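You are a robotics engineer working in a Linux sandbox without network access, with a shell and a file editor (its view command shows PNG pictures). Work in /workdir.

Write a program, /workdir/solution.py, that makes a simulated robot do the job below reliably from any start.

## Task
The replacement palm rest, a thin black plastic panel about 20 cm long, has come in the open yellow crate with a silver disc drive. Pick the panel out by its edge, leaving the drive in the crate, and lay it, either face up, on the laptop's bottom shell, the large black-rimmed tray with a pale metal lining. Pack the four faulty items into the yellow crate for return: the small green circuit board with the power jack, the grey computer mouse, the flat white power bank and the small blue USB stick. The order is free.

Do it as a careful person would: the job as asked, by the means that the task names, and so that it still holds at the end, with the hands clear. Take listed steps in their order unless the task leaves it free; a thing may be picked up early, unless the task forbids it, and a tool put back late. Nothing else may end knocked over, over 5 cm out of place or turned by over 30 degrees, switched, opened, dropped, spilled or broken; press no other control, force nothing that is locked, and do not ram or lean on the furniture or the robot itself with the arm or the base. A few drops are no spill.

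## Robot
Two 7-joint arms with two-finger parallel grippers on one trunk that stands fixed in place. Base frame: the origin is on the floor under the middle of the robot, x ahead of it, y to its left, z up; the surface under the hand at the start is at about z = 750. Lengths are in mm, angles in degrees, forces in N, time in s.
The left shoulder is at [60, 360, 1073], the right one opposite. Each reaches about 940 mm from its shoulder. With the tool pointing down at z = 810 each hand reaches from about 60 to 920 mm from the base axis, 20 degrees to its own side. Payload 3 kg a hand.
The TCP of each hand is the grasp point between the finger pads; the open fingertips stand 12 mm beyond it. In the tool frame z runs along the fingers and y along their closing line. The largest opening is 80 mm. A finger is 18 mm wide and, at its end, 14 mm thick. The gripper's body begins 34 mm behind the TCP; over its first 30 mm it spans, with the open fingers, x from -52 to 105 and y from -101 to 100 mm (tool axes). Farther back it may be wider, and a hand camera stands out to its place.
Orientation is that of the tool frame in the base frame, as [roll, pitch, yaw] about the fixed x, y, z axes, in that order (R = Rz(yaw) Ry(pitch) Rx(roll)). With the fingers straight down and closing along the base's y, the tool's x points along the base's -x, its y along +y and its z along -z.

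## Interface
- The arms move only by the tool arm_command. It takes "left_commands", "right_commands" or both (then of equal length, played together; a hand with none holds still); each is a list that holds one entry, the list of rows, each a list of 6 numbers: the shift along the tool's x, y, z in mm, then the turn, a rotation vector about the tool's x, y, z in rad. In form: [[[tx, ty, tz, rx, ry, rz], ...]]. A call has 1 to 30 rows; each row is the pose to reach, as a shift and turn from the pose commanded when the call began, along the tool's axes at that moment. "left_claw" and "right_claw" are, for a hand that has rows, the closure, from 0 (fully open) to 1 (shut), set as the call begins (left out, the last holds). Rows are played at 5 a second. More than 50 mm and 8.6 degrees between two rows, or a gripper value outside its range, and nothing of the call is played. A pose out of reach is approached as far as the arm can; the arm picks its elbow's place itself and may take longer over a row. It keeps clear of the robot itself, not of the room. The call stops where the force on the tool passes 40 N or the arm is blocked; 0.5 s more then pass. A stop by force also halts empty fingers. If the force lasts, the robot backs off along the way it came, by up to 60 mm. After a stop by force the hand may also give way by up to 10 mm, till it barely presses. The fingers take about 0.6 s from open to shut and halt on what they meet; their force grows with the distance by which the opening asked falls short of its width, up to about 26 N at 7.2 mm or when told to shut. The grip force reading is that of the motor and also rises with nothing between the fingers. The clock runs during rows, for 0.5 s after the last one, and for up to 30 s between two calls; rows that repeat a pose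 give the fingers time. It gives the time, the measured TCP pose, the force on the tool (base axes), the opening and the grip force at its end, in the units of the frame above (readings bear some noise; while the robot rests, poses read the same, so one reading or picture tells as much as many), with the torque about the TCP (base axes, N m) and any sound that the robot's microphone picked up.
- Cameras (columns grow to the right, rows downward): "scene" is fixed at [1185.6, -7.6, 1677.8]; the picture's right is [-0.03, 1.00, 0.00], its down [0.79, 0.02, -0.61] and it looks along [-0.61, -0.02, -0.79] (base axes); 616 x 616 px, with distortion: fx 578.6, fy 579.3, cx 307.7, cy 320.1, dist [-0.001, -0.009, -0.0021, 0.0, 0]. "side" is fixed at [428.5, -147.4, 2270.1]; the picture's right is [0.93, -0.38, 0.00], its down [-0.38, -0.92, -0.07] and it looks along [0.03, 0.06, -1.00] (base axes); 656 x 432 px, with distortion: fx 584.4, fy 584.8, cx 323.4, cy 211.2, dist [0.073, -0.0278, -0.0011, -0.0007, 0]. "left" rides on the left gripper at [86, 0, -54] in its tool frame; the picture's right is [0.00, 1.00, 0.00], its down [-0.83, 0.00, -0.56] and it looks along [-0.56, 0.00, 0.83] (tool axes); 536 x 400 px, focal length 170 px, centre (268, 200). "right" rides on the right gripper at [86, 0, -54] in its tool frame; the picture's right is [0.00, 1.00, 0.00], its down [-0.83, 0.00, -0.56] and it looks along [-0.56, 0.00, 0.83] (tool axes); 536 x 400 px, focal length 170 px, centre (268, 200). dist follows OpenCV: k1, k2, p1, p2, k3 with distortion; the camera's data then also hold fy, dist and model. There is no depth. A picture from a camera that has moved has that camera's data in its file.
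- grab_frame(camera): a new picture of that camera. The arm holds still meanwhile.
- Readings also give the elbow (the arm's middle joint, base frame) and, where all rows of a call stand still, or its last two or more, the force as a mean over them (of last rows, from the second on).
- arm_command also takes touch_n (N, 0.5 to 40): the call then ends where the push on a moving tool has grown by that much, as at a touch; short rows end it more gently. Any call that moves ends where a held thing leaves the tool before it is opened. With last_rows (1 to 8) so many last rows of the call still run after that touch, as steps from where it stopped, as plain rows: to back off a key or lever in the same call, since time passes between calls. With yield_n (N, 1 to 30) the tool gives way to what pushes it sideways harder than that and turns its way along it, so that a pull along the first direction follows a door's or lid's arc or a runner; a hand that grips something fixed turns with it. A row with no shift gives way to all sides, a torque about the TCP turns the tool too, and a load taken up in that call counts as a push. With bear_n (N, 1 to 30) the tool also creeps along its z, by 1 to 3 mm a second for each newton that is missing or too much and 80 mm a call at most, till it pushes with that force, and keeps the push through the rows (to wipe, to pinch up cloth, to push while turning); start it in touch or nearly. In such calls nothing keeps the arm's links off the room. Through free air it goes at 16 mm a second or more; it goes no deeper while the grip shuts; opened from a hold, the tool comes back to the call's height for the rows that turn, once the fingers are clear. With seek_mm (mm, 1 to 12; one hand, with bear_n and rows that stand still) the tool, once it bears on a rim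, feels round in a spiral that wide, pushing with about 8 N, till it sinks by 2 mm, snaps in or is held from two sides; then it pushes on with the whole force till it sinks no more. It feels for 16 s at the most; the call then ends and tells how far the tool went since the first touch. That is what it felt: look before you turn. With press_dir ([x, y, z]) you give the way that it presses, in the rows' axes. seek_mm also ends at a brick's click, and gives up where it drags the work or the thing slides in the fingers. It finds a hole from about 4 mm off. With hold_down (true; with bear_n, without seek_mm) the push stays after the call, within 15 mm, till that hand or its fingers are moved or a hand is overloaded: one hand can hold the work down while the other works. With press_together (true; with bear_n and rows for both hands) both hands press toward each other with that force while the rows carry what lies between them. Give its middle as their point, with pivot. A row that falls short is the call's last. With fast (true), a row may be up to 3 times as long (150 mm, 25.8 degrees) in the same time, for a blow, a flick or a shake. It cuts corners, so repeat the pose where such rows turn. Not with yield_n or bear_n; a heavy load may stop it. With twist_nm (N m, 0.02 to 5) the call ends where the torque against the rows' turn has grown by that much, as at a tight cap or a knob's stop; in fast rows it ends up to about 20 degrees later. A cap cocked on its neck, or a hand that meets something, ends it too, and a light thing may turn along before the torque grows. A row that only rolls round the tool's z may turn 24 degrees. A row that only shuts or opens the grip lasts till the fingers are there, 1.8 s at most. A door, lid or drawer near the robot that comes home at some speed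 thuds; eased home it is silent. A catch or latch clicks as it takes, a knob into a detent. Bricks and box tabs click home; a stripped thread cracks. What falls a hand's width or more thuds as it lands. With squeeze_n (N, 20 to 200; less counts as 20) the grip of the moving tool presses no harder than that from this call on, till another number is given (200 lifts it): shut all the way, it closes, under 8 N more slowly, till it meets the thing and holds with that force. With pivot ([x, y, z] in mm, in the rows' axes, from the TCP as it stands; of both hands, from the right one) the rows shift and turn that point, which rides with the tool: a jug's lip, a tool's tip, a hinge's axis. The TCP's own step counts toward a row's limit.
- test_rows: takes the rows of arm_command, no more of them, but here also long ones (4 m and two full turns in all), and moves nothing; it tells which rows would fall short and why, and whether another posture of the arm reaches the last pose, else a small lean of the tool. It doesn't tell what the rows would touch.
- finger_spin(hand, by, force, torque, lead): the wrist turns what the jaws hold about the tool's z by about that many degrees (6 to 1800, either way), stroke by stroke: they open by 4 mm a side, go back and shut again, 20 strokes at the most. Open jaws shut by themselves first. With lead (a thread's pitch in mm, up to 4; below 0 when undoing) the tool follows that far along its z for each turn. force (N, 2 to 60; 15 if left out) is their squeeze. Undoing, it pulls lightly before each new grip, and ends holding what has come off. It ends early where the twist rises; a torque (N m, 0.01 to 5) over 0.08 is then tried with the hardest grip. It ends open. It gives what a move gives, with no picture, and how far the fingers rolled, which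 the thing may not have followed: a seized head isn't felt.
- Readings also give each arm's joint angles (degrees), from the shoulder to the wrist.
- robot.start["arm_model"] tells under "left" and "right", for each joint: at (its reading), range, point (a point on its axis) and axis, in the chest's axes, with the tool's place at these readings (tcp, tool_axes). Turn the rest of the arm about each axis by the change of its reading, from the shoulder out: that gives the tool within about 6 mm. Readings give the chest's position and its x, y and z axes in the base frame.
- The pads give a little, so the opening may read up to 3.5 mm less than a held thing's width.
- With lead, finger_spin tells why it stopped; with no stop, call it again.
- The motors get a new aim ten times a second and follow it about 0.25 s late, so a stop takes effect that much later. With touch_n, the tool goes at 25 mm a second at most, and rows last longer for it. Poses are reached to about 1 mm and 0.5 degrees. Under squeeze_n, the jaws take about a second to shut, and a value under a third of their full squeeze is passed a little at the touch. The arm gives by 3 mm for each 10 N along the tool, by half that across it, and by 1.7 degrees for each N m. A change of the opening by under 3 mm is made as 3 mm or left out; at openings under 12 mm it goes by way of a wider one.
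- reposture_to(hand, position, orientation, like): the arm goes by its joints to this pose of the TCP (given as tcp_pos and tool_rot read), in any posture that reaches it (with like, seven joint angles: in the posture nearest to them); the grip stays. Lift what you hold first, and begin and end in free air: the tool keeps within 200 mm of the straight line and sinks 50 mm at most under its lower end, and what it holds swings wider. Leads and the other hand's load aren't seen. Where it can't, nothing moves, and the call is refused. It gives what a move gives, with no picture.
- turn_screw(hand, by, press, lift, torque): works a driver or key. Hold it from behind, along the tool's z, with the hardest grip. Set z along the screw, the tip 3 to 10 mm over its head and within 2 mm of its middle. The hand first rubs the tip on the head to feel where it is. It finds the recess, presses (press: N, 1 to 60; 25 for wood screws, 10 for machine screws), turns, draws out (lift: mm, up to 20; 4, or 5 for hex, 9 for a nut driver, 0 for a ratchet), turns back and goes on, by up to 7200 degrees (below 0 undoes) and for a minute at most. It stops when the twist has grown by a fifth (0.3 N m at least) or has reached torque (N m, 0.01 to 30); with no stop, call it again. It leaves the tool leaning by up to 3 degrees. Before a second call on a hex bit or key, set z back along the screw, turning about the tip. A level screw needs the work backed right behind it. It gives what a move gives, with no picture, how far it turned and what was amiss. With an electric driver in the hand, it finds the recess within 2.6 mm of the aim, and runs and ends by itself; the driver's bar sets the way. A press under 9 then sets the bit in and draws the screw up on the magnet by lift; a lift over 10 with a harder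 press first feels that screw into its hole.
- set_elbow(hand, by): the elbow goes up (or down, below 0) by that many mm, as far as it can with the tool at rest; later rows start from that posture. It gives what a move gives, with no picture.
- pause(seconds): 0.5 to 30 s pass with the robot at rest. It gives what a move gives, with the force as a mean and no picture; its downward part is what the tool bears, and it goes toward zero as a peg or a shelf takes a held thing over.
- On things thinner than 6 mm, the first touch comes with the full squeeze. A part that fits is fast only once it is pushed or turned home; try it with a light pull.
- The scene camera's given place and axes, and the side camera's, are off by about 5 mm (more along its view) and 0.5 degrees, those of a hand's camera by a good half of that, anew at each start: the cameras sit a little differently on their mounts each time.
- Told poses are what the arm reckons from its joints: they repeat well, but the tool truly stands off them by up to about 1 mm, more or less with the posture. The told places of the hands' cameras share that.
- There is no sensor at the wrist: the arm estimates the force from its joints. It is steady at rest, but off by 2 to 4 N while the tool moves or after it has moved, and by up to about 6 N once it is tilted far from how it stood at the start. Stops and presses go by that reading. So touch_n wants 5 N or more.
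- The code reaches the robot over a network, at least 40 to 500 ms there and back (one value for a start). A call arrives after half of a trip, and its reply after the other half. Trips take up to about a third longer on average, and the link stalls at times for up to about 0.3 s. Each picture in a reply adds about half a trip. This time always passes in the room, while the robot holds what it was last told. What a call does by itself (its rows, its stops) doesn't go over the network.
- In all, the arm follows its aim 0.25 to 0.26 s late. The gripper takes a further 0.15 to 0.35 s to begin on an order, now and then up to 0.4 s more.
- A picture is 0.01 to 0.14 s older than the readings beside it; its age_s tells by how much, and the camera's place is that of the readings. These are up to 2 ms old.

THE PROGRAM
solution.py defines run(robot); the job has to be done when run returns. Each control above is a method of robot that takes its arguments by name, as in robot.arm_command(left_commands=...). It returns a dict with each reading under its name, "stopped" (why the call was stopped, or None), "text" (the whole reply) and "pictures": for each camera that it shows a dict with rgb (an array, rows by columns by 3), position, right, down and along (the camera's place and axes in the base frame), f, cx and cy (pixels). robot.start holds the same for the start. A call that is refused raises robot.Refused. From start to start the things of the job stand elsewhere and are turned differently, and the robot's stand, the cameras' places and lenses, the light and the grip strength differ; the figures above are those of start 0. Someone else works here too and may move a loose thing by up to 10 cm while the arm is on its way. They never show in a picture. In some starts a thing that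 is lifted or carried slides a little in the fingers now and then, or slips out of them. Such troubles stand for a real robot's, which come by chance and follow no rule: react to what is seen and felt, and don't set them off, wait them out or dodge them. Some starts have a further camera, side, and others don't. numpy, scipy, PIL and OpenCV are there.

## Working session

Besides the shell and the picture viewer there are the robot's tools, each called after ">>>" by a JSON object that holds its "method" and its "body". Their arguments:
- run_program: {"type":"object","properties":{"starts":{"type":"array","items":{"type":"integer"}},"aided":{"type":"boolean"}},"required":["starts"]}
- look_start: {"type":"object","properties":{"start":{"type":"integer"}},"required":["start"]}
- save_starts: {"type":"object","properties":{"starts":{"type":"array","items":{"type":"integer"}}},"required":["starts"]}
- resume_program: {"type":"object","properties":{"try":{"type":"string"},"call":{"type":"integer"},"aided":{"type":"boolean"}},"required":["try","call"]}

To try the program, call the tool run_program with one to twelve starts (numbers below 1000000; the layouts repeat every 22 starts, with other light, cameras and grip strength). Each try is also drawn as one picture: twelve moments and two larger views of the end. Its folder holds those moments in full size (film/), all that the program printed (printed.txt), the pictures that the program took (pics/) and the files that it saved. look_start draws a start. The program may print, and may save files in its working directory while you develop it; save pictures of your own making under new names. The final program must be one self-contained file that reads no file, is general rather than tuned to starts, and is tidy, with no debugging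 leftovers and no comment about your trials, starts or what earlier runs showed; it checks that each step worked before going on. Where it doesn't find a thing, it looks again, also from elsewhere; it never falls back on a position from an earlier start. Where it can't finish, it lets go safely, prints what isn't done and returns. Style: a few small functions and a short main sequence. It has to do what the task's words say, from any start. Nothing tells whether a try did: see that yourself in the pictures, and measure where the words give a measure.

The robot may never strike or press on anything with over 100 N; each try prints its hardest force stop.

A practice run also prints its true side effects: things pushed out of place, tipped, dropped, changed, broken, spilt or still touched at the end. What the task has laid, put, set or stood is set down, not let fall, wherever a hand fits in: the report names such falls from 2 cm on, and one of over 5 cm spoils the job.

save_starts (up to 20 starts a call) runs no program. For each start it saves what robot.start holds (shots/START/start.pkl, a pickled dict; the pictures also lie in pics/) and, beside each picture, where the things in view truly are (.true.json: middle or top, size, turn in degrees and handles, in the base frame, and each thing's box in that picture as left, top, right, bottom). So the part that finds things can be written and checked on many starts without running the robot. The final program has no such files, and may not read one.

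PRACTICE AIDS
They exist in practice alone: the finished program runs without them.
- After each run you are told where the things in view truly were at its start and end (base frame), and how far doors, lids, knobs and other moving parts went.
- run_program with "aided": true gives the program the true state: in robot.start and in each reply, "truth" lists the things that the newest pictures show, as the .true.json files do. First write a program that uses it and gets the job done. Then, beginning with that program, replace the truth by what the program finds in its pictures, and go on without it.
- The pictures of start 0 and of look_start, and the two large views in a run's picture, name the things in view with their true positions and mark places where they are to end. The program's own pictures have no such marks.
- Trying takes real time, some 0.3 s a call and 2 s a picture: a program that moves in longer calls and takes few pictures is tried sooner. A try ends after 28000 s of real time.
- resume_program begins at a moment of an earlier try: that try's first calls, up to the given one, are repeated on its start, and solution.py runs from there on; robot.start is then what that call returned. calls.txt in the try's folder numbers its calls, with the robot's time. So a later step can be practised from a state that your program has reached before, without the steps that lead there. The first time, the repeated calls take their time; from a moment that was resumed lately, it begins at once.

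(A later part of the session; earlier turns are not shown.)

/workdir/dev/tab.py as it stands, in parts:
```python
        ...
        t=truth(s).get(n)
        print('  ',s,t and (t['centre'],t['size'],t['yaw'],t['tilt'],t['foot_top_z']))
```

```bash
cd /workdir; cat > dev/lib0.py <<'E'
import numpy as np, pickle
from scipy.spatial.transform import Rotation as Rot
def unit(v):
    v=np.asarray(v,float); return v/np.linalg.norm(v)
def frame(z,x):
    z=unit(z); x=np.asarray(x,float); x=unit(x-z*(x@z)); return np.column_stack([x,np.cross(z,x),z])
def frame_y(z,y):
    z=unit(z); y=np.asarray(y,float); y=unit(y-z*(y@z)); return np.column_stack([np.cross(y,z),y,z])
def rot(axis,deg): return Rot.from_rotvec(unit(axis)*np.radians(deg)).as_matrix()
def down(yaw=0): return rot([0,0,1],yaw)@np.diag([-1.,1,-1])
def hdir(a): return np.array([np.cos(np.radians(a)),np.sin(np.radians(a)),0])
Z=np.array([0,0,1.])
class Bot:
    def __init__(s,robot): s.r=robot; s.last=robot.start; s.n=0
    def pose(s,h): return np.array(s.last[h+'_tcp_pos']), Rot.from_euler('xyz',s.last[h+'_tool_rot'],degrees=True).as_matrix()
    def say(s,h,tag=''):
        r=s.last
        print(tag,h,r['time'],r[h+'_tcp_pos'],r[h+'_tool_rot'],'F',r[h+'_contact_force'],'T',r[h+'_wrist_torque'],'w',r[h+'_gripper_width'],r[h+'_finger_force'],r['stopped'],list(r.get('pictures',{})))
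    def path(s,h,poses,step=40,turn=7,claw=None,hold=0,**kw):
        p,R=s.pose(h); W=[]
        for q,Q in poses:
            q=np.asarray(q,float); Q=R if Q is None else Q
            rv=Rot.from_matrix(R.T@Q).as_rotvec()
            n=max(1,int(np.ceil(max(np.linalg.norm(q-p)/step,np.degrees(np.linalg.norm(rv))/turn))))
            W+=[(p+(q-p)*k/n,R@Rot.from_rotvec(rv*k/n).as_matrix()) for k in range(1,n+1)]
            p,R=q,Q
        W+=[W[-1]]*hold
        while W:
            p0,R0=s.pose(h); part,W=W[:30],W[30:]
            rows=[[*map(float,R0.T@(q-p0)),*map(float,Rot.from_matrix(R0.T@Q).as_rotvec())] for q,Q in part]
            a={h+'_commands':[rows],**kw}
            if claw is not None: a[h+'_claw']=claw
            s.last=s.r.arm_command(**a)
            if s.last['stopped']: break
        s.say(h); return s.last
    def move(s,h,p,R=None,**kw): return s.path(h,[(p,R)],**kw)
    def grip(s,h,c,n=5,**kw):
        s.last=s.r.arm_command(**{h+'_commands':[[[0]*6]*n],h+'_claw':c},**kw); s.say(h,'grip'); return s.last
    def repost(s,h,p,R,like=None):
        a=dict(hand=h,position=[float(v) for v in p],orientation=[float(v) for v in Rot.from_matrix(R).as_euler('xyz',degrees=True)])
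        if like is not None: a['like']=[float(v) for v in like]
        s.last=s.r.reposture_to(**a); s.say(h,'repost'); print('   ',s.last[h+'_joint angles']); return s.last
    def shot(s,c):
        r=s.r.grab_frame(camera=c); s.seen=r; return r['pictures'][c]
    def truth(s,r=None): return {t['name']:t for t in (r or s.r.start)['truth']}
    def look(s,h,target,d,elev,az,**kw):
        """camera d from target, looking along azimuth az, elev degrees below the horizon"""
        al=hdir(az)*np.cos(np.radians(elev))-Z*np.sin(np.radians(elev))
        R=down(az)@rot([0,1,0],-(elev-56)*-1)
        c=np.asarray(target,float)-al*d
        return s.move(h,c-R@[86,0,-54],R,**kw)
E
cat > dev/e1.py <<'E'
def run(robot):
    b=Bot(robot); T=b.truth()
    b.move('left',[450,420,1150],down(0))
    c=np.array(T['palm rest']['centre'])
    r=b.look('right',c,200,88,0); print(r['text']); print(b.shot('right')['along'])
    print(b.seen['text'])
    b.look('right',c,230,50,40); b.shot('right')
    b.look('right',c,260,30,80); b.shot('right')
    b.move('right',[500,-100,1100],down(0))
    b.move('right',[500,-100,1100],frame([0,1,0],[0,0,-1])@rot([0,1,0],34)); 
    b.move('left',[500,130,1070],down(0)); b.shot('right'); b.shot('scene')
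    b.move('left',[500,130,1070],down(60)); b.shot('right'); b.shot('scene')
E
cat > mk <<'E'
#!/bin/bash
cd /workdir; cat "$@" > solution.py
E
chmod +x mk; ./mk dev/lib0.py dev/e1.py; python3 -c "
exec(open('dev/lib0.py').read())
for e in (30,56,88): print(down(0)@rot([0,1,0],(e-56))@[-0.56,0,0.83])"
```

```text
[ 0.86717272  0.         -0.50051122]
[ 0.56  0.   -0.83]
[ 0.03507394  0.         -1.00063471]
```

>>> {"method": "run_program", "body": {"starts": [3], "aided": true}}

```text
start 3: the program ran to its end; ended at 22 s after 15 calls; force stops 0; side effects: none; picture: runs/005_start3/film.png
truly, at the start (base frame, mm): palm rest middle [460.0, 50.0, 881.0], turned -180.0 degrees; laptop bottom shell middle [831.0, 83.0, 775.0], turned 90.0 degrees; power bank middle [485.0, 436.0, 758.0], turned 167.0 degrees; parts bin middle [518.0, -41.0, 812.0], turned -4.0 degrees; power jack board middle [637.0, 182.0, 757.0], turned -179.0 degrees; computer mouse middle [478.0, -305.0, 769.0], turned 118.0 degrees; usb stick middle [602.0, 253.0, 754.0], turned -142.0 degrees; disc drive eject button middle [477.0, -23.0, 890.0], slid to -0.0 (shut 0.0, open 2.0); disc drive tray middle [452.0, 31.0, 889.0], slid to 0.0 (shut 0.0, open 95.0); disc drive middle [456.0, 42.0, 890.0], turned -173.0 degrees; soldering iron plug middle [715.0, -370.0, 807.0], turned 90.0 degrees; soldering iron cord middle [832.0, -177.0, 777.0]; bench socket switch middle [715.0, -448.0, 789.0], turned to -14.0 degrees (shut -14.0, open 14.0)
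truly, at the end (base frame, mm): palm rest middle [460.0, 50.0, 881.0], turned -180.0 degrees; laptop bottom shell middle [831.0, 83.0, 775.0], turned 90.0 degrees; power bank middle [485.0, 436.0, 758.0], turned 167.0 degrees; parts bin middle [518.0, -41.0, 812.0], turned -4.0 degrees; power jack board middle [637.0, 182.0, 757.0], turned -179.0 degrees; computer mouse middle [478.0, -305.0, 769.0], turned 118.0 degrees; usb stick middle [602.0, 253.0, 754.0], turned -142.0 degrees; disc drive middle [456.0, 42.0, 890.0], turned -173.0 degrees; disc drive tray middle [452.0, 31.0, 889.0], slid to 0.0 (shut 0.0, open 95.0); disc drive eject button middle [477.0, -23.0, 890.0], slid to -0.0 (shut 0.0, open 2.0); tweezers middle [658.0, 356.0, 754.0], turned 90.0 degrees; tweezers leg middle [652.0, 353.0, 754.0], turned to -0.0 degrees (shut 0.0, open 6.0)
truly, parts that move: disc drive eject button slides from 0 (shut) to 2 (open) mm: -0 at the start, -0 to -0 on the way, -0 at the end; disc drive tray slides from 0 (shut) to 95 (open) mm: 0 at the start, 0 to 0 on the way, 0 at the end; bench socket switch turns from -14 (shut) to 14 (open) degrees: -14 at the start, -14 to -14 on the way, -14 at the end; tweezers leg turns from 0 (shut) to 6 (open) degrees: -0 at the start, -0 to -0 on the way, -0 at the end
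 left 1.2 [450.3, 419.8, 1150.5] [-179.9, 0.0, 179.9] F [-1.2, -1.7, 2.0] T [0.22, -0.32, -0.06] w 80.1 0.0 None []
 right 3.9 [497.7, 49.2, 990.5] [-179.8, -31.9, -179.9] F [1.0, -2.8, -1.3] T [0.07, 0.17, 0.16] w 80.1 0.0 None []
time: 3.9
left_tcp_pos: [450.2, 419.9, 1150.1]
left_tool_rot: [180.0, 0.1, 179.9]
left_contact_force: [-0.1, 1.5, 0.5]
left_wrist_torque: [-0.05, -0.01, -0.13]
left_gripper_width: 80.1
left_finger_force: 0.0
left_joint angles: [-1.4, -29.9, -6.2, 136.4, -3.2, 73.3, -5.9]
left_elbow: [-26.9, 367.0, 1388.2]
right_tcp_pos: [497.7, 49.2, 990.5]
right_tool_rot: [-179.8, -31.9, -179.9]
right_contact_force: [1.0, -2.8, -1.3]
right_wrist_torque: [0.07, 0.17, 0.16]
right_gripper_width: 80.1
right_finger_force: 0.0
right_joint angles: [25.2, 29.9, 14.6, 88.5, 12.2, 88.0, 36.1]
right_elbow: [255.9, -244.9, 1307.1]
right joints allow a turn about the tool's z of: [90.0, -290.0]
chest position: [0.1, 0.1, 1072.9]
chest axes: [[1.0, 0.0, 0.0], [0.0, 1.0, 0.0], [0.0, 0.0, 1.0]]
[ 0.0389 -0.0051 -0.9992]
taken
 right 6.2 [416.2, 13.6, 1011.4] [179.9, 5.9, -140.1] F [1.3, -2.3, -2.1] T [0.22, 0.16, 0.17] w 80.1 0.1 None []
 right 9.0 [437.9, -71.3, 999.4] [-179.8, 26.2, -100.2] F [1.0, 0.4, -0.5] T [-0.02, -0.13, 0.34] w 80.1 0.0 None []
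 right 12.1 [500.4, -100.4, 1100.5] [-179.8, -0.2, -179.9] F [-0.2, -2.2, -0.7] T [0.29, 0.07, 0.02] w 80.1 0.0 None []
 right 15.8 [501.0, -99.2, 1099.9] [-179.8, 56.3, -89.7] F [-0.5, 0.3, 0.0] T [-0.11, -0.43, 0.02] w 80.1 0.1 None []
 left 18.7 [499.7, 130.4, 1069.9] [180.0, 0.1, 179.9] F [-0.6, 2.0, 1.3] T [-0.1, -0.07, -0.05] w 80.1 0.1 None []
 left 22.0 [499.9, 129.9, 1070.2] [179.9, 0.0, -119.9] F [-0.2, 0.1, 1.7] T [0.03, -0.07, 0.05] w 80.1 0.1 None []
```

```bash
cd /workdir; cat > dev/mont.py <<'E'
import sys,cv2,numpy as np,glob
# usage: mont.py out cols scale files...
out,cols,sc=sys.argv[1],int(sys.argv[2]),float(sys.argv[3])
ims=[]
for f in sys.argv[4:]:
    im=cv2.imread(f); im=cv2.resize(im,None,fx=sc,fy=sc,interpolation=cv2.INTER_CUBIC if sc>1 else cv2.INTER_AREA)
    cv2.putText(im,f.split('/')[-1][:-4],(4,14),0,0.5,(0,0,255),1); ims.append(im)
H=max(i.shape[0] for i in ims);W=max(i.shape[1] for i in ims)
ims=[cv2.copyMakeBorder(i,0,H-i.shape[0],0,W-i.shape[1],0) for i in ims]
while len(ims)%cols: ims.append(ims[0]*0)
cv2.imwrite('/workdir/v/'+out+'.png',np.vstack([np.hstack(ims[i:i+cols]) for i in range(0,len(ims),cols)]))
E
ls runs/005_start3/pics; python3 dev/mont.py a 2 1.5 $(ls runs/005_start3/pics/*right.png | tail -n +2)
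```

```text
000_left.json
000_left.png
000_right.json
000_right.png
000_scene.json
000_scene.png
000_side.json
000_side.png
003_right.json
003_right.png
006_right.json
006_right.png
008_right.json
008_right.png
014_right.json
014_right.png
015_scene.json
015_scene.png
017_right.json
017_right.png
018_scene.json
018_scene.png
```

View /workdir/v/a.png

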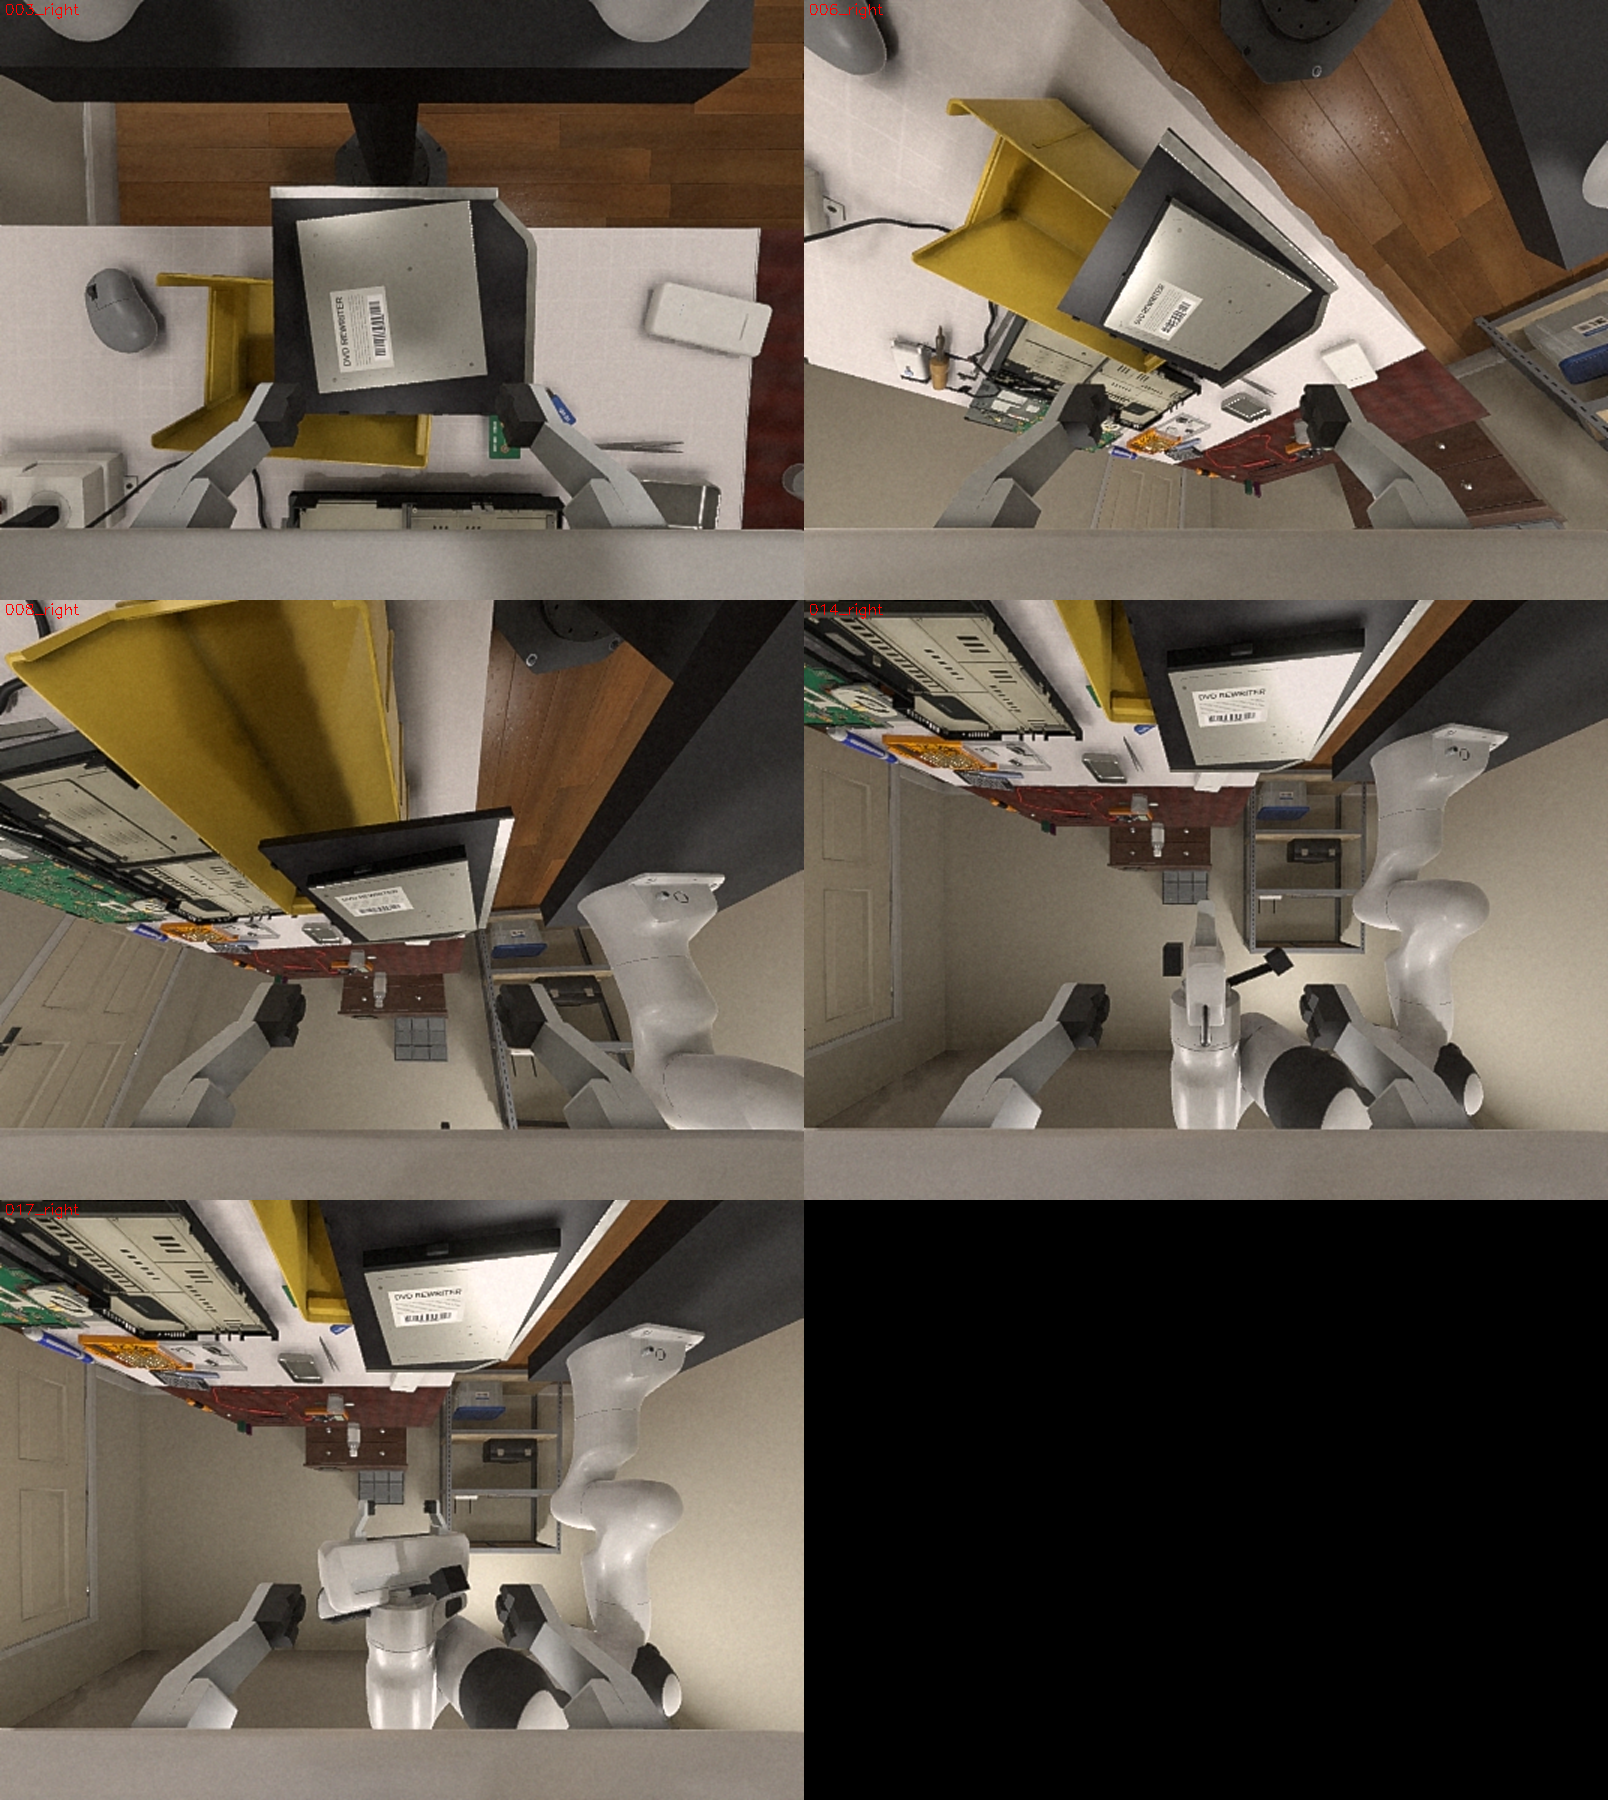

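```bash
cd /workdir; cat > dev/vis.py <<'E'
import cv2,json,numpy as np
def load(f):
    p=json.load(open(f[:-4]+'.json'))
    p={k:(np.array(v) if isinstance(v,list) else v) for k,v in p.items()}
    p['rgb']=cv2.imread(f)[:,:,::-1].copy(); return p
def proj(p,X):
    d=np.asarray(X,float)-p['position']; z=d@p['along']; z=np.where(z>1,z,np.nan)
    x=d@p['right']/z; y=d@p['down']/z
    if 'dist' in p:
        k1,k2,p1,p2,k3=p['dist']; r=x*x+y*y; s=1+k1*r+k2*r*r+k3*r**3
        x,y=x*s+2*p1*x*y+p2*(r+2*x*x), y*s+p1*(r+2*y*y)+2*p2*x*y
    return np.stack([p['cx']+p['f']*x,p['cy']+p.get('fy',p['f'])*y],-1)
def plane(p,o,u,v,ur,vr,s=3,grid=20):
    a,b=np.meshgrid(np.arange(ur[0],ur[1],1/s),np.arange(vr[0],vr[1],1/s))
    X=np.asarray(o,float)+a[...,None]*np.asarray(u,float)+b[...,None]*np.asarray(v,float)
    m=np.nan_to_num(proj(p,X),nan=-9).astype(np.float32)-0.5
    im=cv2.remap(p['rgb'][:,:,::-1].copy(),m[...,0],m[...,1],cv2.INTER_CUBIC)
    if grid:
        o2=im.copy()
        for g in range(-1000,1000,grid):
            x=int((g-ur[0])*s); y=int((g-vr[0])*s)
            cv2.line(o2,(x,0),(x,9999),(255,255,0),1); cv2.line(o2,(0,y),(9999,y),(255,255,0),1)
        im=cv2.addWeighted(im,.75,o2,.25,0)
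        for g in range(-1000,1000,grid):
            x=int((g-ur[0])*s); y=int((g-vr[0])*s)
            cv2.putText(im,str(g),(x-10,10),0,.35,(0,0,255)); cv2.putText(im,str(g),(0,y+4),0,.35,(0,0,255))
    return im
E
python3 - <<'E'
import sys; sys.path.insert(0,'dev')
from vis import *
p=load('runs/005_start3/pics/014_right.png')
a=plane(p,[499.7,130.4,1069.9],[-1,0,0],[0,0,-1],(-110,130),(-200,40))
p=load('runs/005_start3/pics/003_right.png')
b=plane(p,[460,50,884],[0,1,0],[1,0,0],(-120,120),(-120,120))
cv2.imwrite('v/a.png',np.hstack([a,b]))
E
cat > dev/e1.py <<'E'
def run(robot):
    b=Bot(robot); T=b.truth()
    b.move('left',[450,420,1150],down(0))
    c=np.array(T['parts bin']['centre']); y=T['parts bin']['yaw']
    b.look('right',c+[0,0,30],220,88,0); b.shot('right')
    b.look('right',c,260,50,0); b.shot('right')
    b.look('right',c,260,50,90); b.shot('right')
    b.move('right',[450,-350,1150],down(0))
    c=np.array(T['palm rest']['centre'])
    b.look('left',c,230,60,-80); b.shot('left')
    b.look('left',c+[0,0,0],280,45,-80); b.shot('left')
    b.move('left',[450,420,1150],down(0))
    c=np.array(T['power jack board']['centre'])
    b.look('left',c,150,70,0); b.shot('left')
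E
./mk dev/lib0.py dev/e1.py
```

```text
(no output)
```

View /workdir/v/a.png

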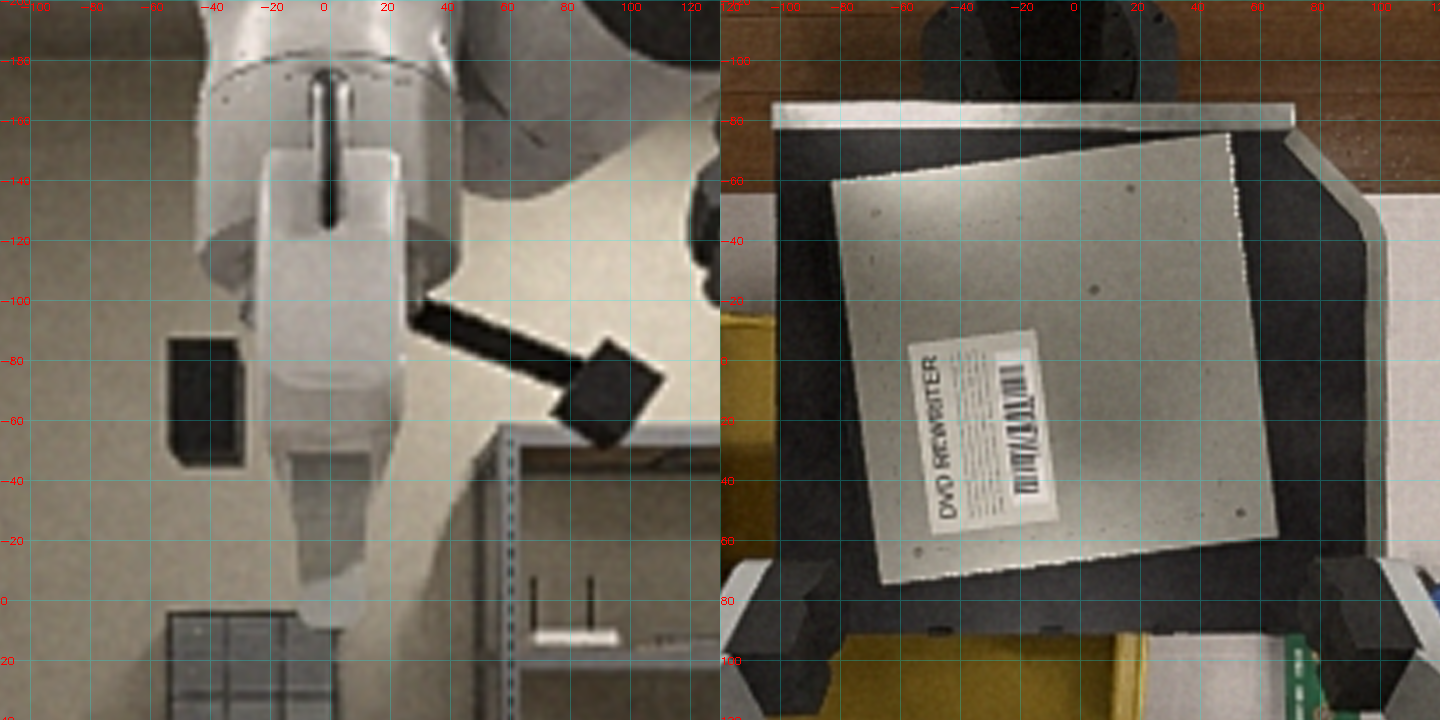

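>>> {"method": "run_program", "body": {"starts": [1], "aided": true}}

```text
start 1: the program ran to its end; ended at 29 s after 15 calls; force stops 0; side effects: none; picture: runs/006_start1/film.png
truly, at the start (base frame, mm): palm rest middle [361.0, 10.0, 836.0], turned -170.0 degrees; laptop bottom shell middle [731.0, 33.0, 775.0], turned 90.0 degrees; power bank middle [332.0, 395.0, 758.0], turned 157.0 degrees; parts bin middle [400.0, -101.0, 812.0], turned -71.0 degrees; power jack board middle [350.0, 308.0, 757.0], turned 49.0 degrees; computer mouse middle [328.0, -458.0, 769.0], turned -91.0 degrees; usb stick middle [434.0, 271.0, 754.0], turned -21.0 degrees; tweezers middle [558.0, 306.0, 754.0], turned 90.0 degrees; tweezers leg middle [552.0, 303.0, 754.0], turned to -0.0 degrees (shut 0.0, open 6.0); steel parts dish middle [630.0, 350.0, 759.0], turned 86.0 degrees; soldering iron cord middle [732.0, -227.0, 777.0]; disc drive middle [328.0, 157.0, 756.0], turned -162.0 degrees; disc drive tray middle [326.0, 146.0, 755.0], slid to 0.0 (shut 0.0, open 95.0)
truly, at the end (base frame, mm): palm rest middle [361.0, 10.0, 836.0], turned -170.0 degrees; laptop bottom shell middle [731.0, 33.0, 775.0], turned 90.0 degrees; power bank middle [332.0, 395.0, 758.0], turned 157.0 degrees; parts bin middle [400.0, -101.0, 812.0], turned -71.0 degrees; power jack board middle [350.0, 308.0, 757.0], turned 49.0 degrees; computer mouse middle [328.0, -458.0, 769.0], turned -91.0 degrees; usb stick middle [434.0, 271.0, 754.0], turned -21.0 degrees; disc drive middle [328.0, 157.0, 756.0], turned -162.0 degrees; disc drive tray middle [326.0, 146.0, 755.0], slid to 0.0 (shut 0.0, open 95.0); tweezers leg middle [552.0, 303.0, 754.0], turned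 to -0.0 degrees (shut 0.0, open 6.0); tweezers middle [558.0, 306.0, 754.0], turned 90.0 degrees; steel parts dish middle [630.0, 350.0, 759.0], turned 86.0 degrees; small plastic cup middle [600.0, 530.0, 772.0], turned 90.0 degrees; foam swab middle [618.0, 584.0, 753.0], turned 1.0 degrees; soldering iron plug middle [615.0, -420.0, 807.0], turned 90.0 degrees; modem card middle [778.0, 315.0, 754.0], turned 78.0 degrees
truly, parts that move: tweezers leg turns from 0 (shut) to 6 (open) degrees: -0 at the start, -0 to -0 on the way, -0 at the end; disc drive tray slides from 0 (shut) to 95 (open) mm: 0 at the start, 0 to 0 on the way, 0 at the end; bench socket switch turns from -14 (shut) to 14 (open) degrees: -14 at the start, -14 to -14 on the way, -14 at the end
 left 1.8 [449.8, 420.1, 1149.7] [-179.8, 0.0, 180.0] F [1.8, 0.5, 0.0] T [0.08, 0.06, -0.09] w 80.0 0.0 None []
 right 4.2 [435.9, -100.4, 970.6] [-179.8, -31.8, 179.9] F [-2.3, -0.8, 0.3] T [0.2, -0.3, 0.05] w 80.0 0.0 None []
 right 7.1 [325.3, -101.3, 966.3] [179.6, 5.8, 179.8] F [-1.1, -0.6, 0.3] T [0.14, -0.03, 0.08] w 80.0 0.0 None []
 right 11.3 [399.2, -176.9, 967.4] [179.9, 5.9, -90.0] F [-0.5, -0.5, 0.1] T [-0.08, -0.07, 0.2] w 80.0 0.1 None []
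 right 15.7 [450.4, -349.6, 1150.6] [-179.9, 0.2, -179.9] F [-1.7, -0.1, 1.8] T [0.0, -0.07, 0.14] w 80.0 0.0 None []
 left 19.1 [354.3, 42.8, 974.7] [-179.9, -4.1, 99.5] F [2.1, 2.5, 1.4] T [-0.29, 0.1, -0.02] w 80.0 0.1 None []
 left 21.4 [342.7, 111.9, 997.7] [180.0, 11.3, 100.4] F [3.8, -0.9, -0.3] T [0.23, 0.3, -0.09] w 80.0 0.1 None []
 left 25.6 [450.4, 419.9, 1150.8] [179.7, 0.0, -179.8] F [1.7, -1.4, -2.9] T [0.07, 0.06, -0.09] w 80.0 0.1 None []
 left 28.5 [368.8, 307.2, 825.7] [-179.8, -13.8, 179.9] F [2.5, 0.2, 1.3] T [0.06, 0.1, -0.02] w 80.0 0.0 None []
```

```bash
cd /workdir; ls runs/006_start1/pics/*.png; python3 dev/mont.py a 3 1.15 $(ls runs/006_start1/pics/*.png | grep -v 000_)
```

```text
runs/006_start1/pics/000_left.png
runs/006_start1/pics/000_right.png
runs/006_start1/pics/000_scene.png
runs/006_start1/pics/000_side.png
runs/006_start1/pics/003_right.png
runs/006_start1/pics/006_right.png
runs/006_start1/pics/008_right.png
runs/006_start1/pics/012_left.png
runs/006_start1/pics/015_left.png
runs/006_start1/pics/019_left.png
```

View /workdir/v/a.png

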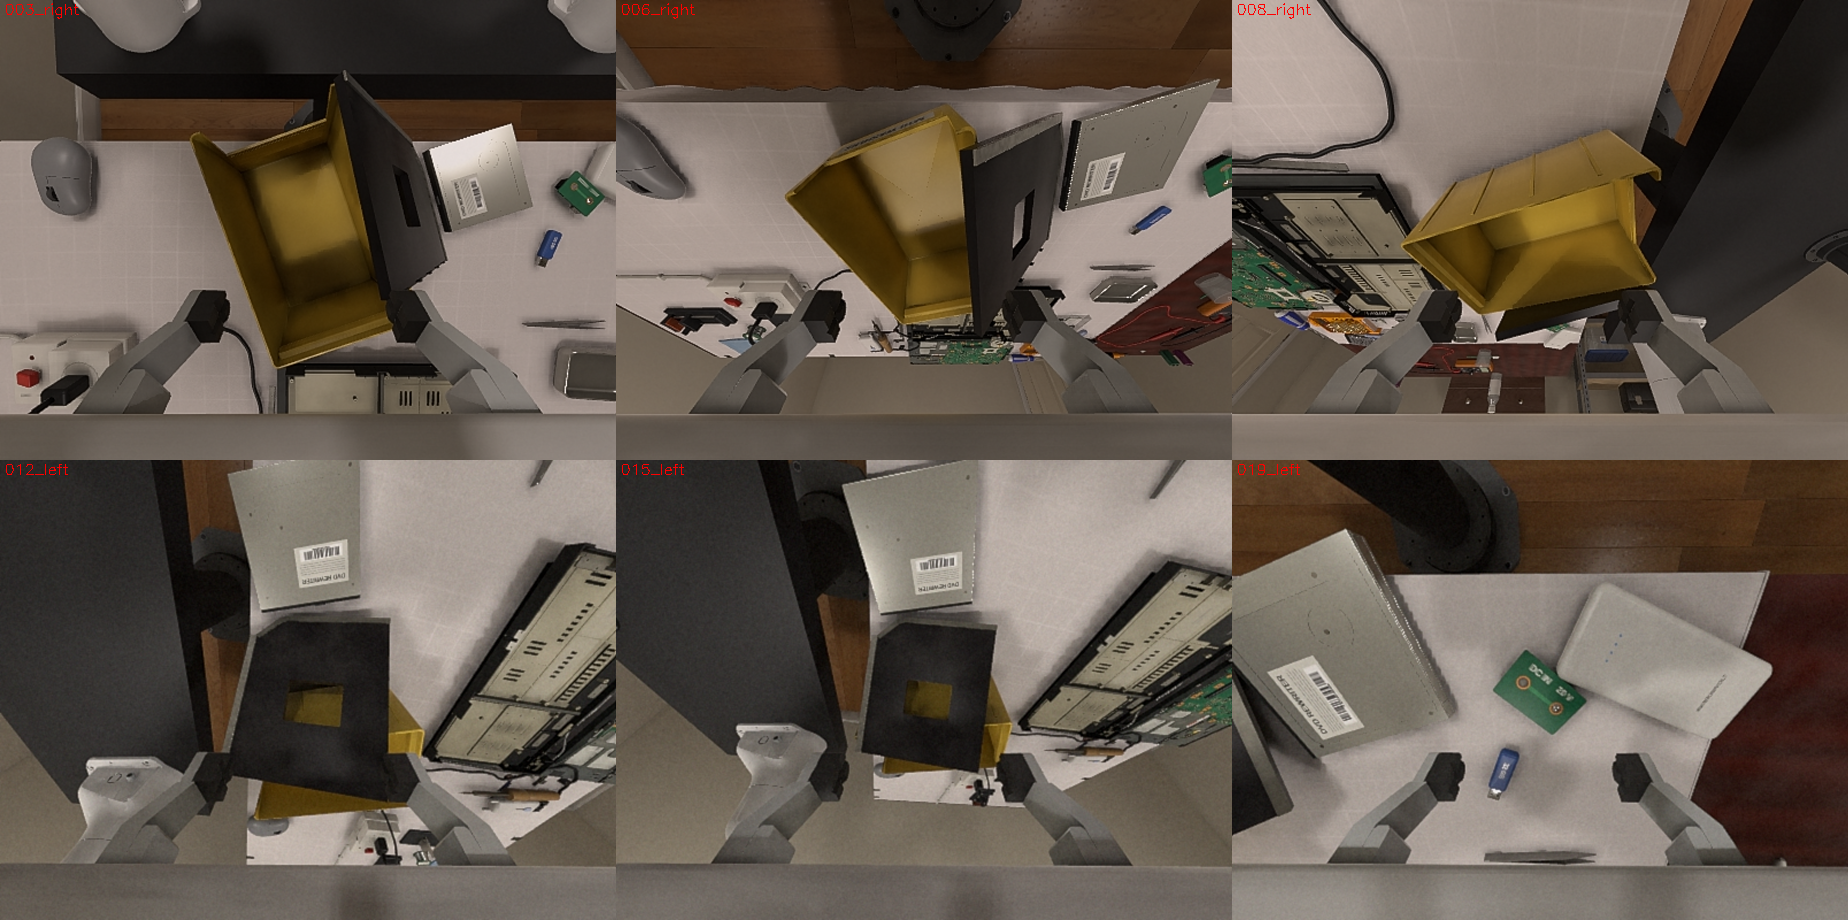

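```bash
cd /workdir; python3 - <<'E'
import sys; sys.path.insert(0,'dev')
from vis import *
exec(open('dev/lib0.py').read())
p=load('runs/006_start1/pics/003_right.png')
u=hdir(-71); v=hdir(19)
a=plane(p,[400,-101,875],u,-v,(-100,100),(-135,135),s=2.5)
b=plane(p,[400,-101,753],u,-v,(-100,100),(-135,135),s=2.5)
p=load('runs/006_start1/pics/008_right.png')
c=plane(p,np.array([400,-101,750])+u*73,v,-Z,(-135,135),(-200,70),s=2.5)
p=load('runs/006_start1/pics/012_left.png')
R=rot(Z,-170)@rot([1,0,0],48)
print(R)
d=plane(p,np.array([361,10,836])+R[:,2]*2,R[:,0],R[:,1],(-135,135),(-135,135),s=2.5)
cv2.imwrite('v/a.png',np.vstack([np.hstack([a,b,a[:,:350]*0]),np.hstack([c,d])]))
E
```

```text
[[-0.98480775  0.11619331 -0.12904574]
 [-0.17364818 -0.65896501  0.73185479]
 [ 0.          0.74314483  0.66913061]]
```

View /workdir/v/a.png

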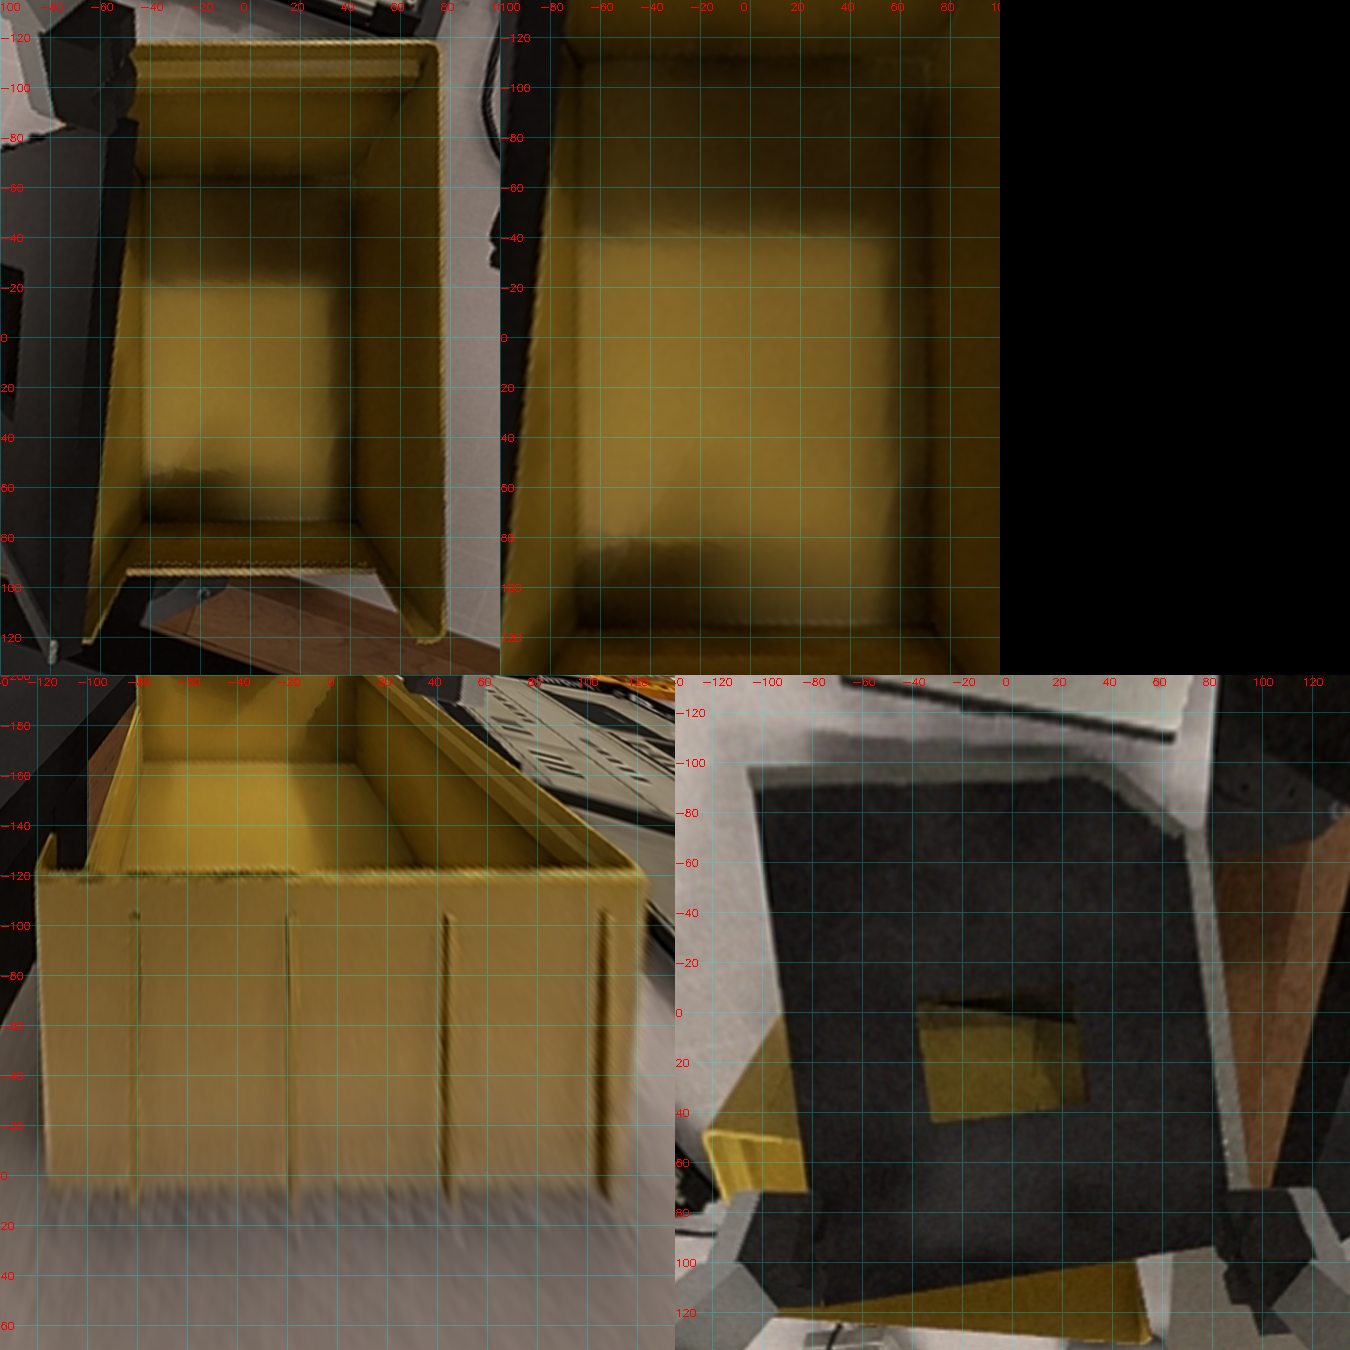

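```bash
cd /workdir; cat >> dev/lib0.py <<'E'
def axis_rot(a,t):
    K=np.array([[0,-a[2],a[1]],[a[2],0,-a[0]],[-a[1],a[0],0]]); return np.eye(3)+np.sin(t)*K+(1-np.cos(t))*K@K
class Kin:
    def __init__(s,start,h):
        m=start['arm_model'][h]; C=np.array(start['chest axes']).T; o=np.array(start['chest position'])
        s.at=np.radians(m['at']); s.lo,s.hi=np.radians(m['range']).T
        s.pt=np.array(m['point'])@C.T+o; s.ax=np.array([unit(C@a) for a in m['axis']])
        s.p=C@m['tcp']+o; s.R=C@np.array(m['tool_axes']).T
    def fk(s,q):
        R=np.eye(3); t=np.zeros(3); P=[];A=[]
        for p,a,d in zip(s.pt,s.ax,q-s.at):
            P.append(R@p+t); A.append(R@a); Q=axis_rot(a,d); t=t+R@(p-Q@p); R=R@Q
        return R@s.p+t,R@s.R,np.array(P),np.array(A)
    def ik(s,p,R,q,n=60):
        q=q.copy(); mid=(s.lo+s.hi)/2; half=(s.hi-s.lo)/2
        for i in range(n):
            t,Q,P,A=s.fk(q); e=np.r_[(p-t)/300,Rot.from_matrix(R@Q.T).as_rotvec()]
            J=np.vstack([np.cross(A,t-P).T/300,A.T]); Ji=J.T@np.linalg.inv(J@J.T+1e-3*np.eye(6))
            d=Ji@e
            if i<n-8: d+=(np.eye(7)-Ji@J)@(-0.3*((q-mid)/half)**5)
            q=np.clip(q+d*min(1,0.4/max(abs(d).max(),1e-9)),s.lo,s.hi)
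        return q,np.linalg.norm(e)<0.005,np.degrees(np.minimum(q-s.lo,s.hi-q).min())
    def sols(s,p,R,k=12):
        rs=np.random.RandomState(0); out=[]
        for i in range(k):
            q=s.at.copy()
            if i: q+=rs.uniform(-1,1,7)*[.8,.5,.8,.3,2,1,2.5]
            q,ok,m=s.ik(p,R,np.clip(q,s.lo,s.hi))
            if ok and all(abs(q-o[0]).max()>.3 for o in out): out.append((q,m,s.fk(q)[2][4][2]))
        return out
E
python3 - <<'E'
exec(open('dev/lib0.py').read())
st=pickle.load(open('shots/3/start.pkl','rb'))
np.set_printoptions(precision=0,suppress=True,linewidth=150)
K=Kin(st,'left'); print(K.fk(K.at)[:2], st['left_tcp_pos'])
for nm,p,z in [('+y',[460,135,880],[0,-1,0]),('+y',[310,35,880],[0,-1,0]),('-x',[390,50,880],[1,0,0]),('-x',[290,-50,880],[1,0,0]),('+x',[430,-50,880],[-1,0,0])]:
  for sg in (1,-1):
    R=frame_y(z,sg*Z); print(nm,p,'cam',R[:,0])
    for q,m,wz in K.sols(np.array(p,float),R): print('   ',np.degrees(q),round(m),round(wz))
E
```

```text
(array([ 414.,  323., 1141.]), array([[-1.,  0.,  0.],
       [ 0.,  1.,  0.],
       [-0.,  0., -1.]])) [414.2, 322.9, 1140.6]
+y [460, 135, 880] cam [ 1.  0. -0.]
    [  8.  26.  -5. 141.  94.  91. 103.] 16 966
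    [-13.  27.  16. 141.  89.  83. 103.] 16 966
+y [460, 135, 880] cam [-1.  0.  0.]
    [ 26.  28. -22. 141.  98.  99. -76.] 33 965
    [  5.  26.  -2. 141.  93.  90. -77.] 33 966
    [ 110.  -66. -113.  144.   53.   37.  -63.] 30 958
    [-30.  31.  32. 141.  85.  75. -77.] 33 966
+y [310, 35, 880] cam [ 1.  0. -0.]
    [ -55.   93.   41.  148. -102.  -24. -120.] 6 804
    [  5.  19.  19. 159. 113.  83.  90.] 15 968
    [-100.  -27.  132.  162.  127.  107.  101.] 12 966
    [-42.  40.  59. 158. 103.  58.  83.] 16 967
+y [310, 35, 880] cam [-1.  0.  0.]
    [ 40.  18. -13. 160. 118.  93. -86.] 14 968
    [ 19.  18.   6. 160. 115.  87. -89.] 14 968
    [ -44.  -91.  132.  164. -145.  122.  -11.] 8 897
    [ 134.   89.  -49.  165. -147.  123.  -13.] 9 900
    [-42.  39.  59. 158. 103.  58. -97.] 16 967
-x [390, 50, 880] cam [0. 1. 0.]
    [-35. -66. 111. 149. -87.  31.  92.] 25 968
    [  60.   21.    7.  151. -113.   90.   82.] 23 967
    [-145.  -25. -149.  152. -118.   98.   79.] 15 966
    [  28.   26.   37.  152. -120.  101.   77.] 22 966
    [-41. -91. 132. 135. 114. -28. -82.] 5 793
    [-24. -94. 109. 153. -53.   5.  73.] 5 964
-x [390, 50, 880] cam [ 0. -1.  0.]
    [141.  93. -49. 133. 120. -26.  93.] 6 792
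    [-37. -96. 130. 132. 127. -24.  87.] 3 792
    [-39. -58. 114. 149. -91.  39. -88.] 25 968
    [  41.   23.   25.  152. -117.   96. -100.] 22 967
-x [290, -50, 880] cam [0. 1. 0.]
    [-22. -66. 114. 142. -54.  38.  63.] 32 958
    [ 69.  28.  17. 139. -97.  96.  75.] 35 965
    [-136.  -35. -139.  140. -105.  109.   73.] 25 964
-x [290, -50, 880] cam [ 0. -1.  0.]
    [ -27.  -58.  117.  141.  -63.   45. -112.] 33 961
+x [430, -50, 880] cam [ 0. -1.  0.]
    [ 50.  74. -35.  56.  71. 146. 116.] 3 959
    [  -3.   92.   68.   63.   -3.  119. -203.] 6 914
+x [430, -50, 880] cam [0. 1. 0.]
    [ 26.  68.  10.  60.  40. 129. -52.] 31 949
    [ 37.  68. -10.  59.  52. 136. -58.] 31 955
```

```bash
cd /workdir; cat > dev/e1.py <<'E'
def run(robot):
    b=Bot(robot); T=b.truth()
    def tr(tag):
        b.shot('scene'); t=b.truth(b.seen)
        print(tag,[(n,t[n]['centre'],t[n]['yaw'],t[n]['tilt'],t[n]['foot_top_z']) for n in ('palm rest','disc drive','parts bin') if n in t])
    b.move('right',[450,-400,1150],down(0))
    R=frame_y([0,-1,0],-Z)
    if R[0,0]>0: R=frame_y([0,-1,0],Z)
    b.repost('left',[460,230,1000],R,like=[5,26,-2,141,93,90,-77])
    b.move('left',[460,230,880],R); b.shot('left')
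    b.move('left',[460,124,880],R,step=15,claw=0.6)
    b.grip('left',1); b.shot('left'); tr('gripped')
    b.move('left',[460,124,900],R,step=5,hold=3); tr('lifted')
    b.move('left',[520,124,900],R,step=8,hold=3); tr('moved')
    for a in (15,20,25,30,35,40,45):
        Q=rot([1,0,0],a)
        b.move('left',np.array([520,-52,890])+Q@[0,176,0],Q@R,step=8,turn=2,hold=3); tr(a)
E
./mk dev/lib0.py dev/e1.py
```

```text
(no output)
```

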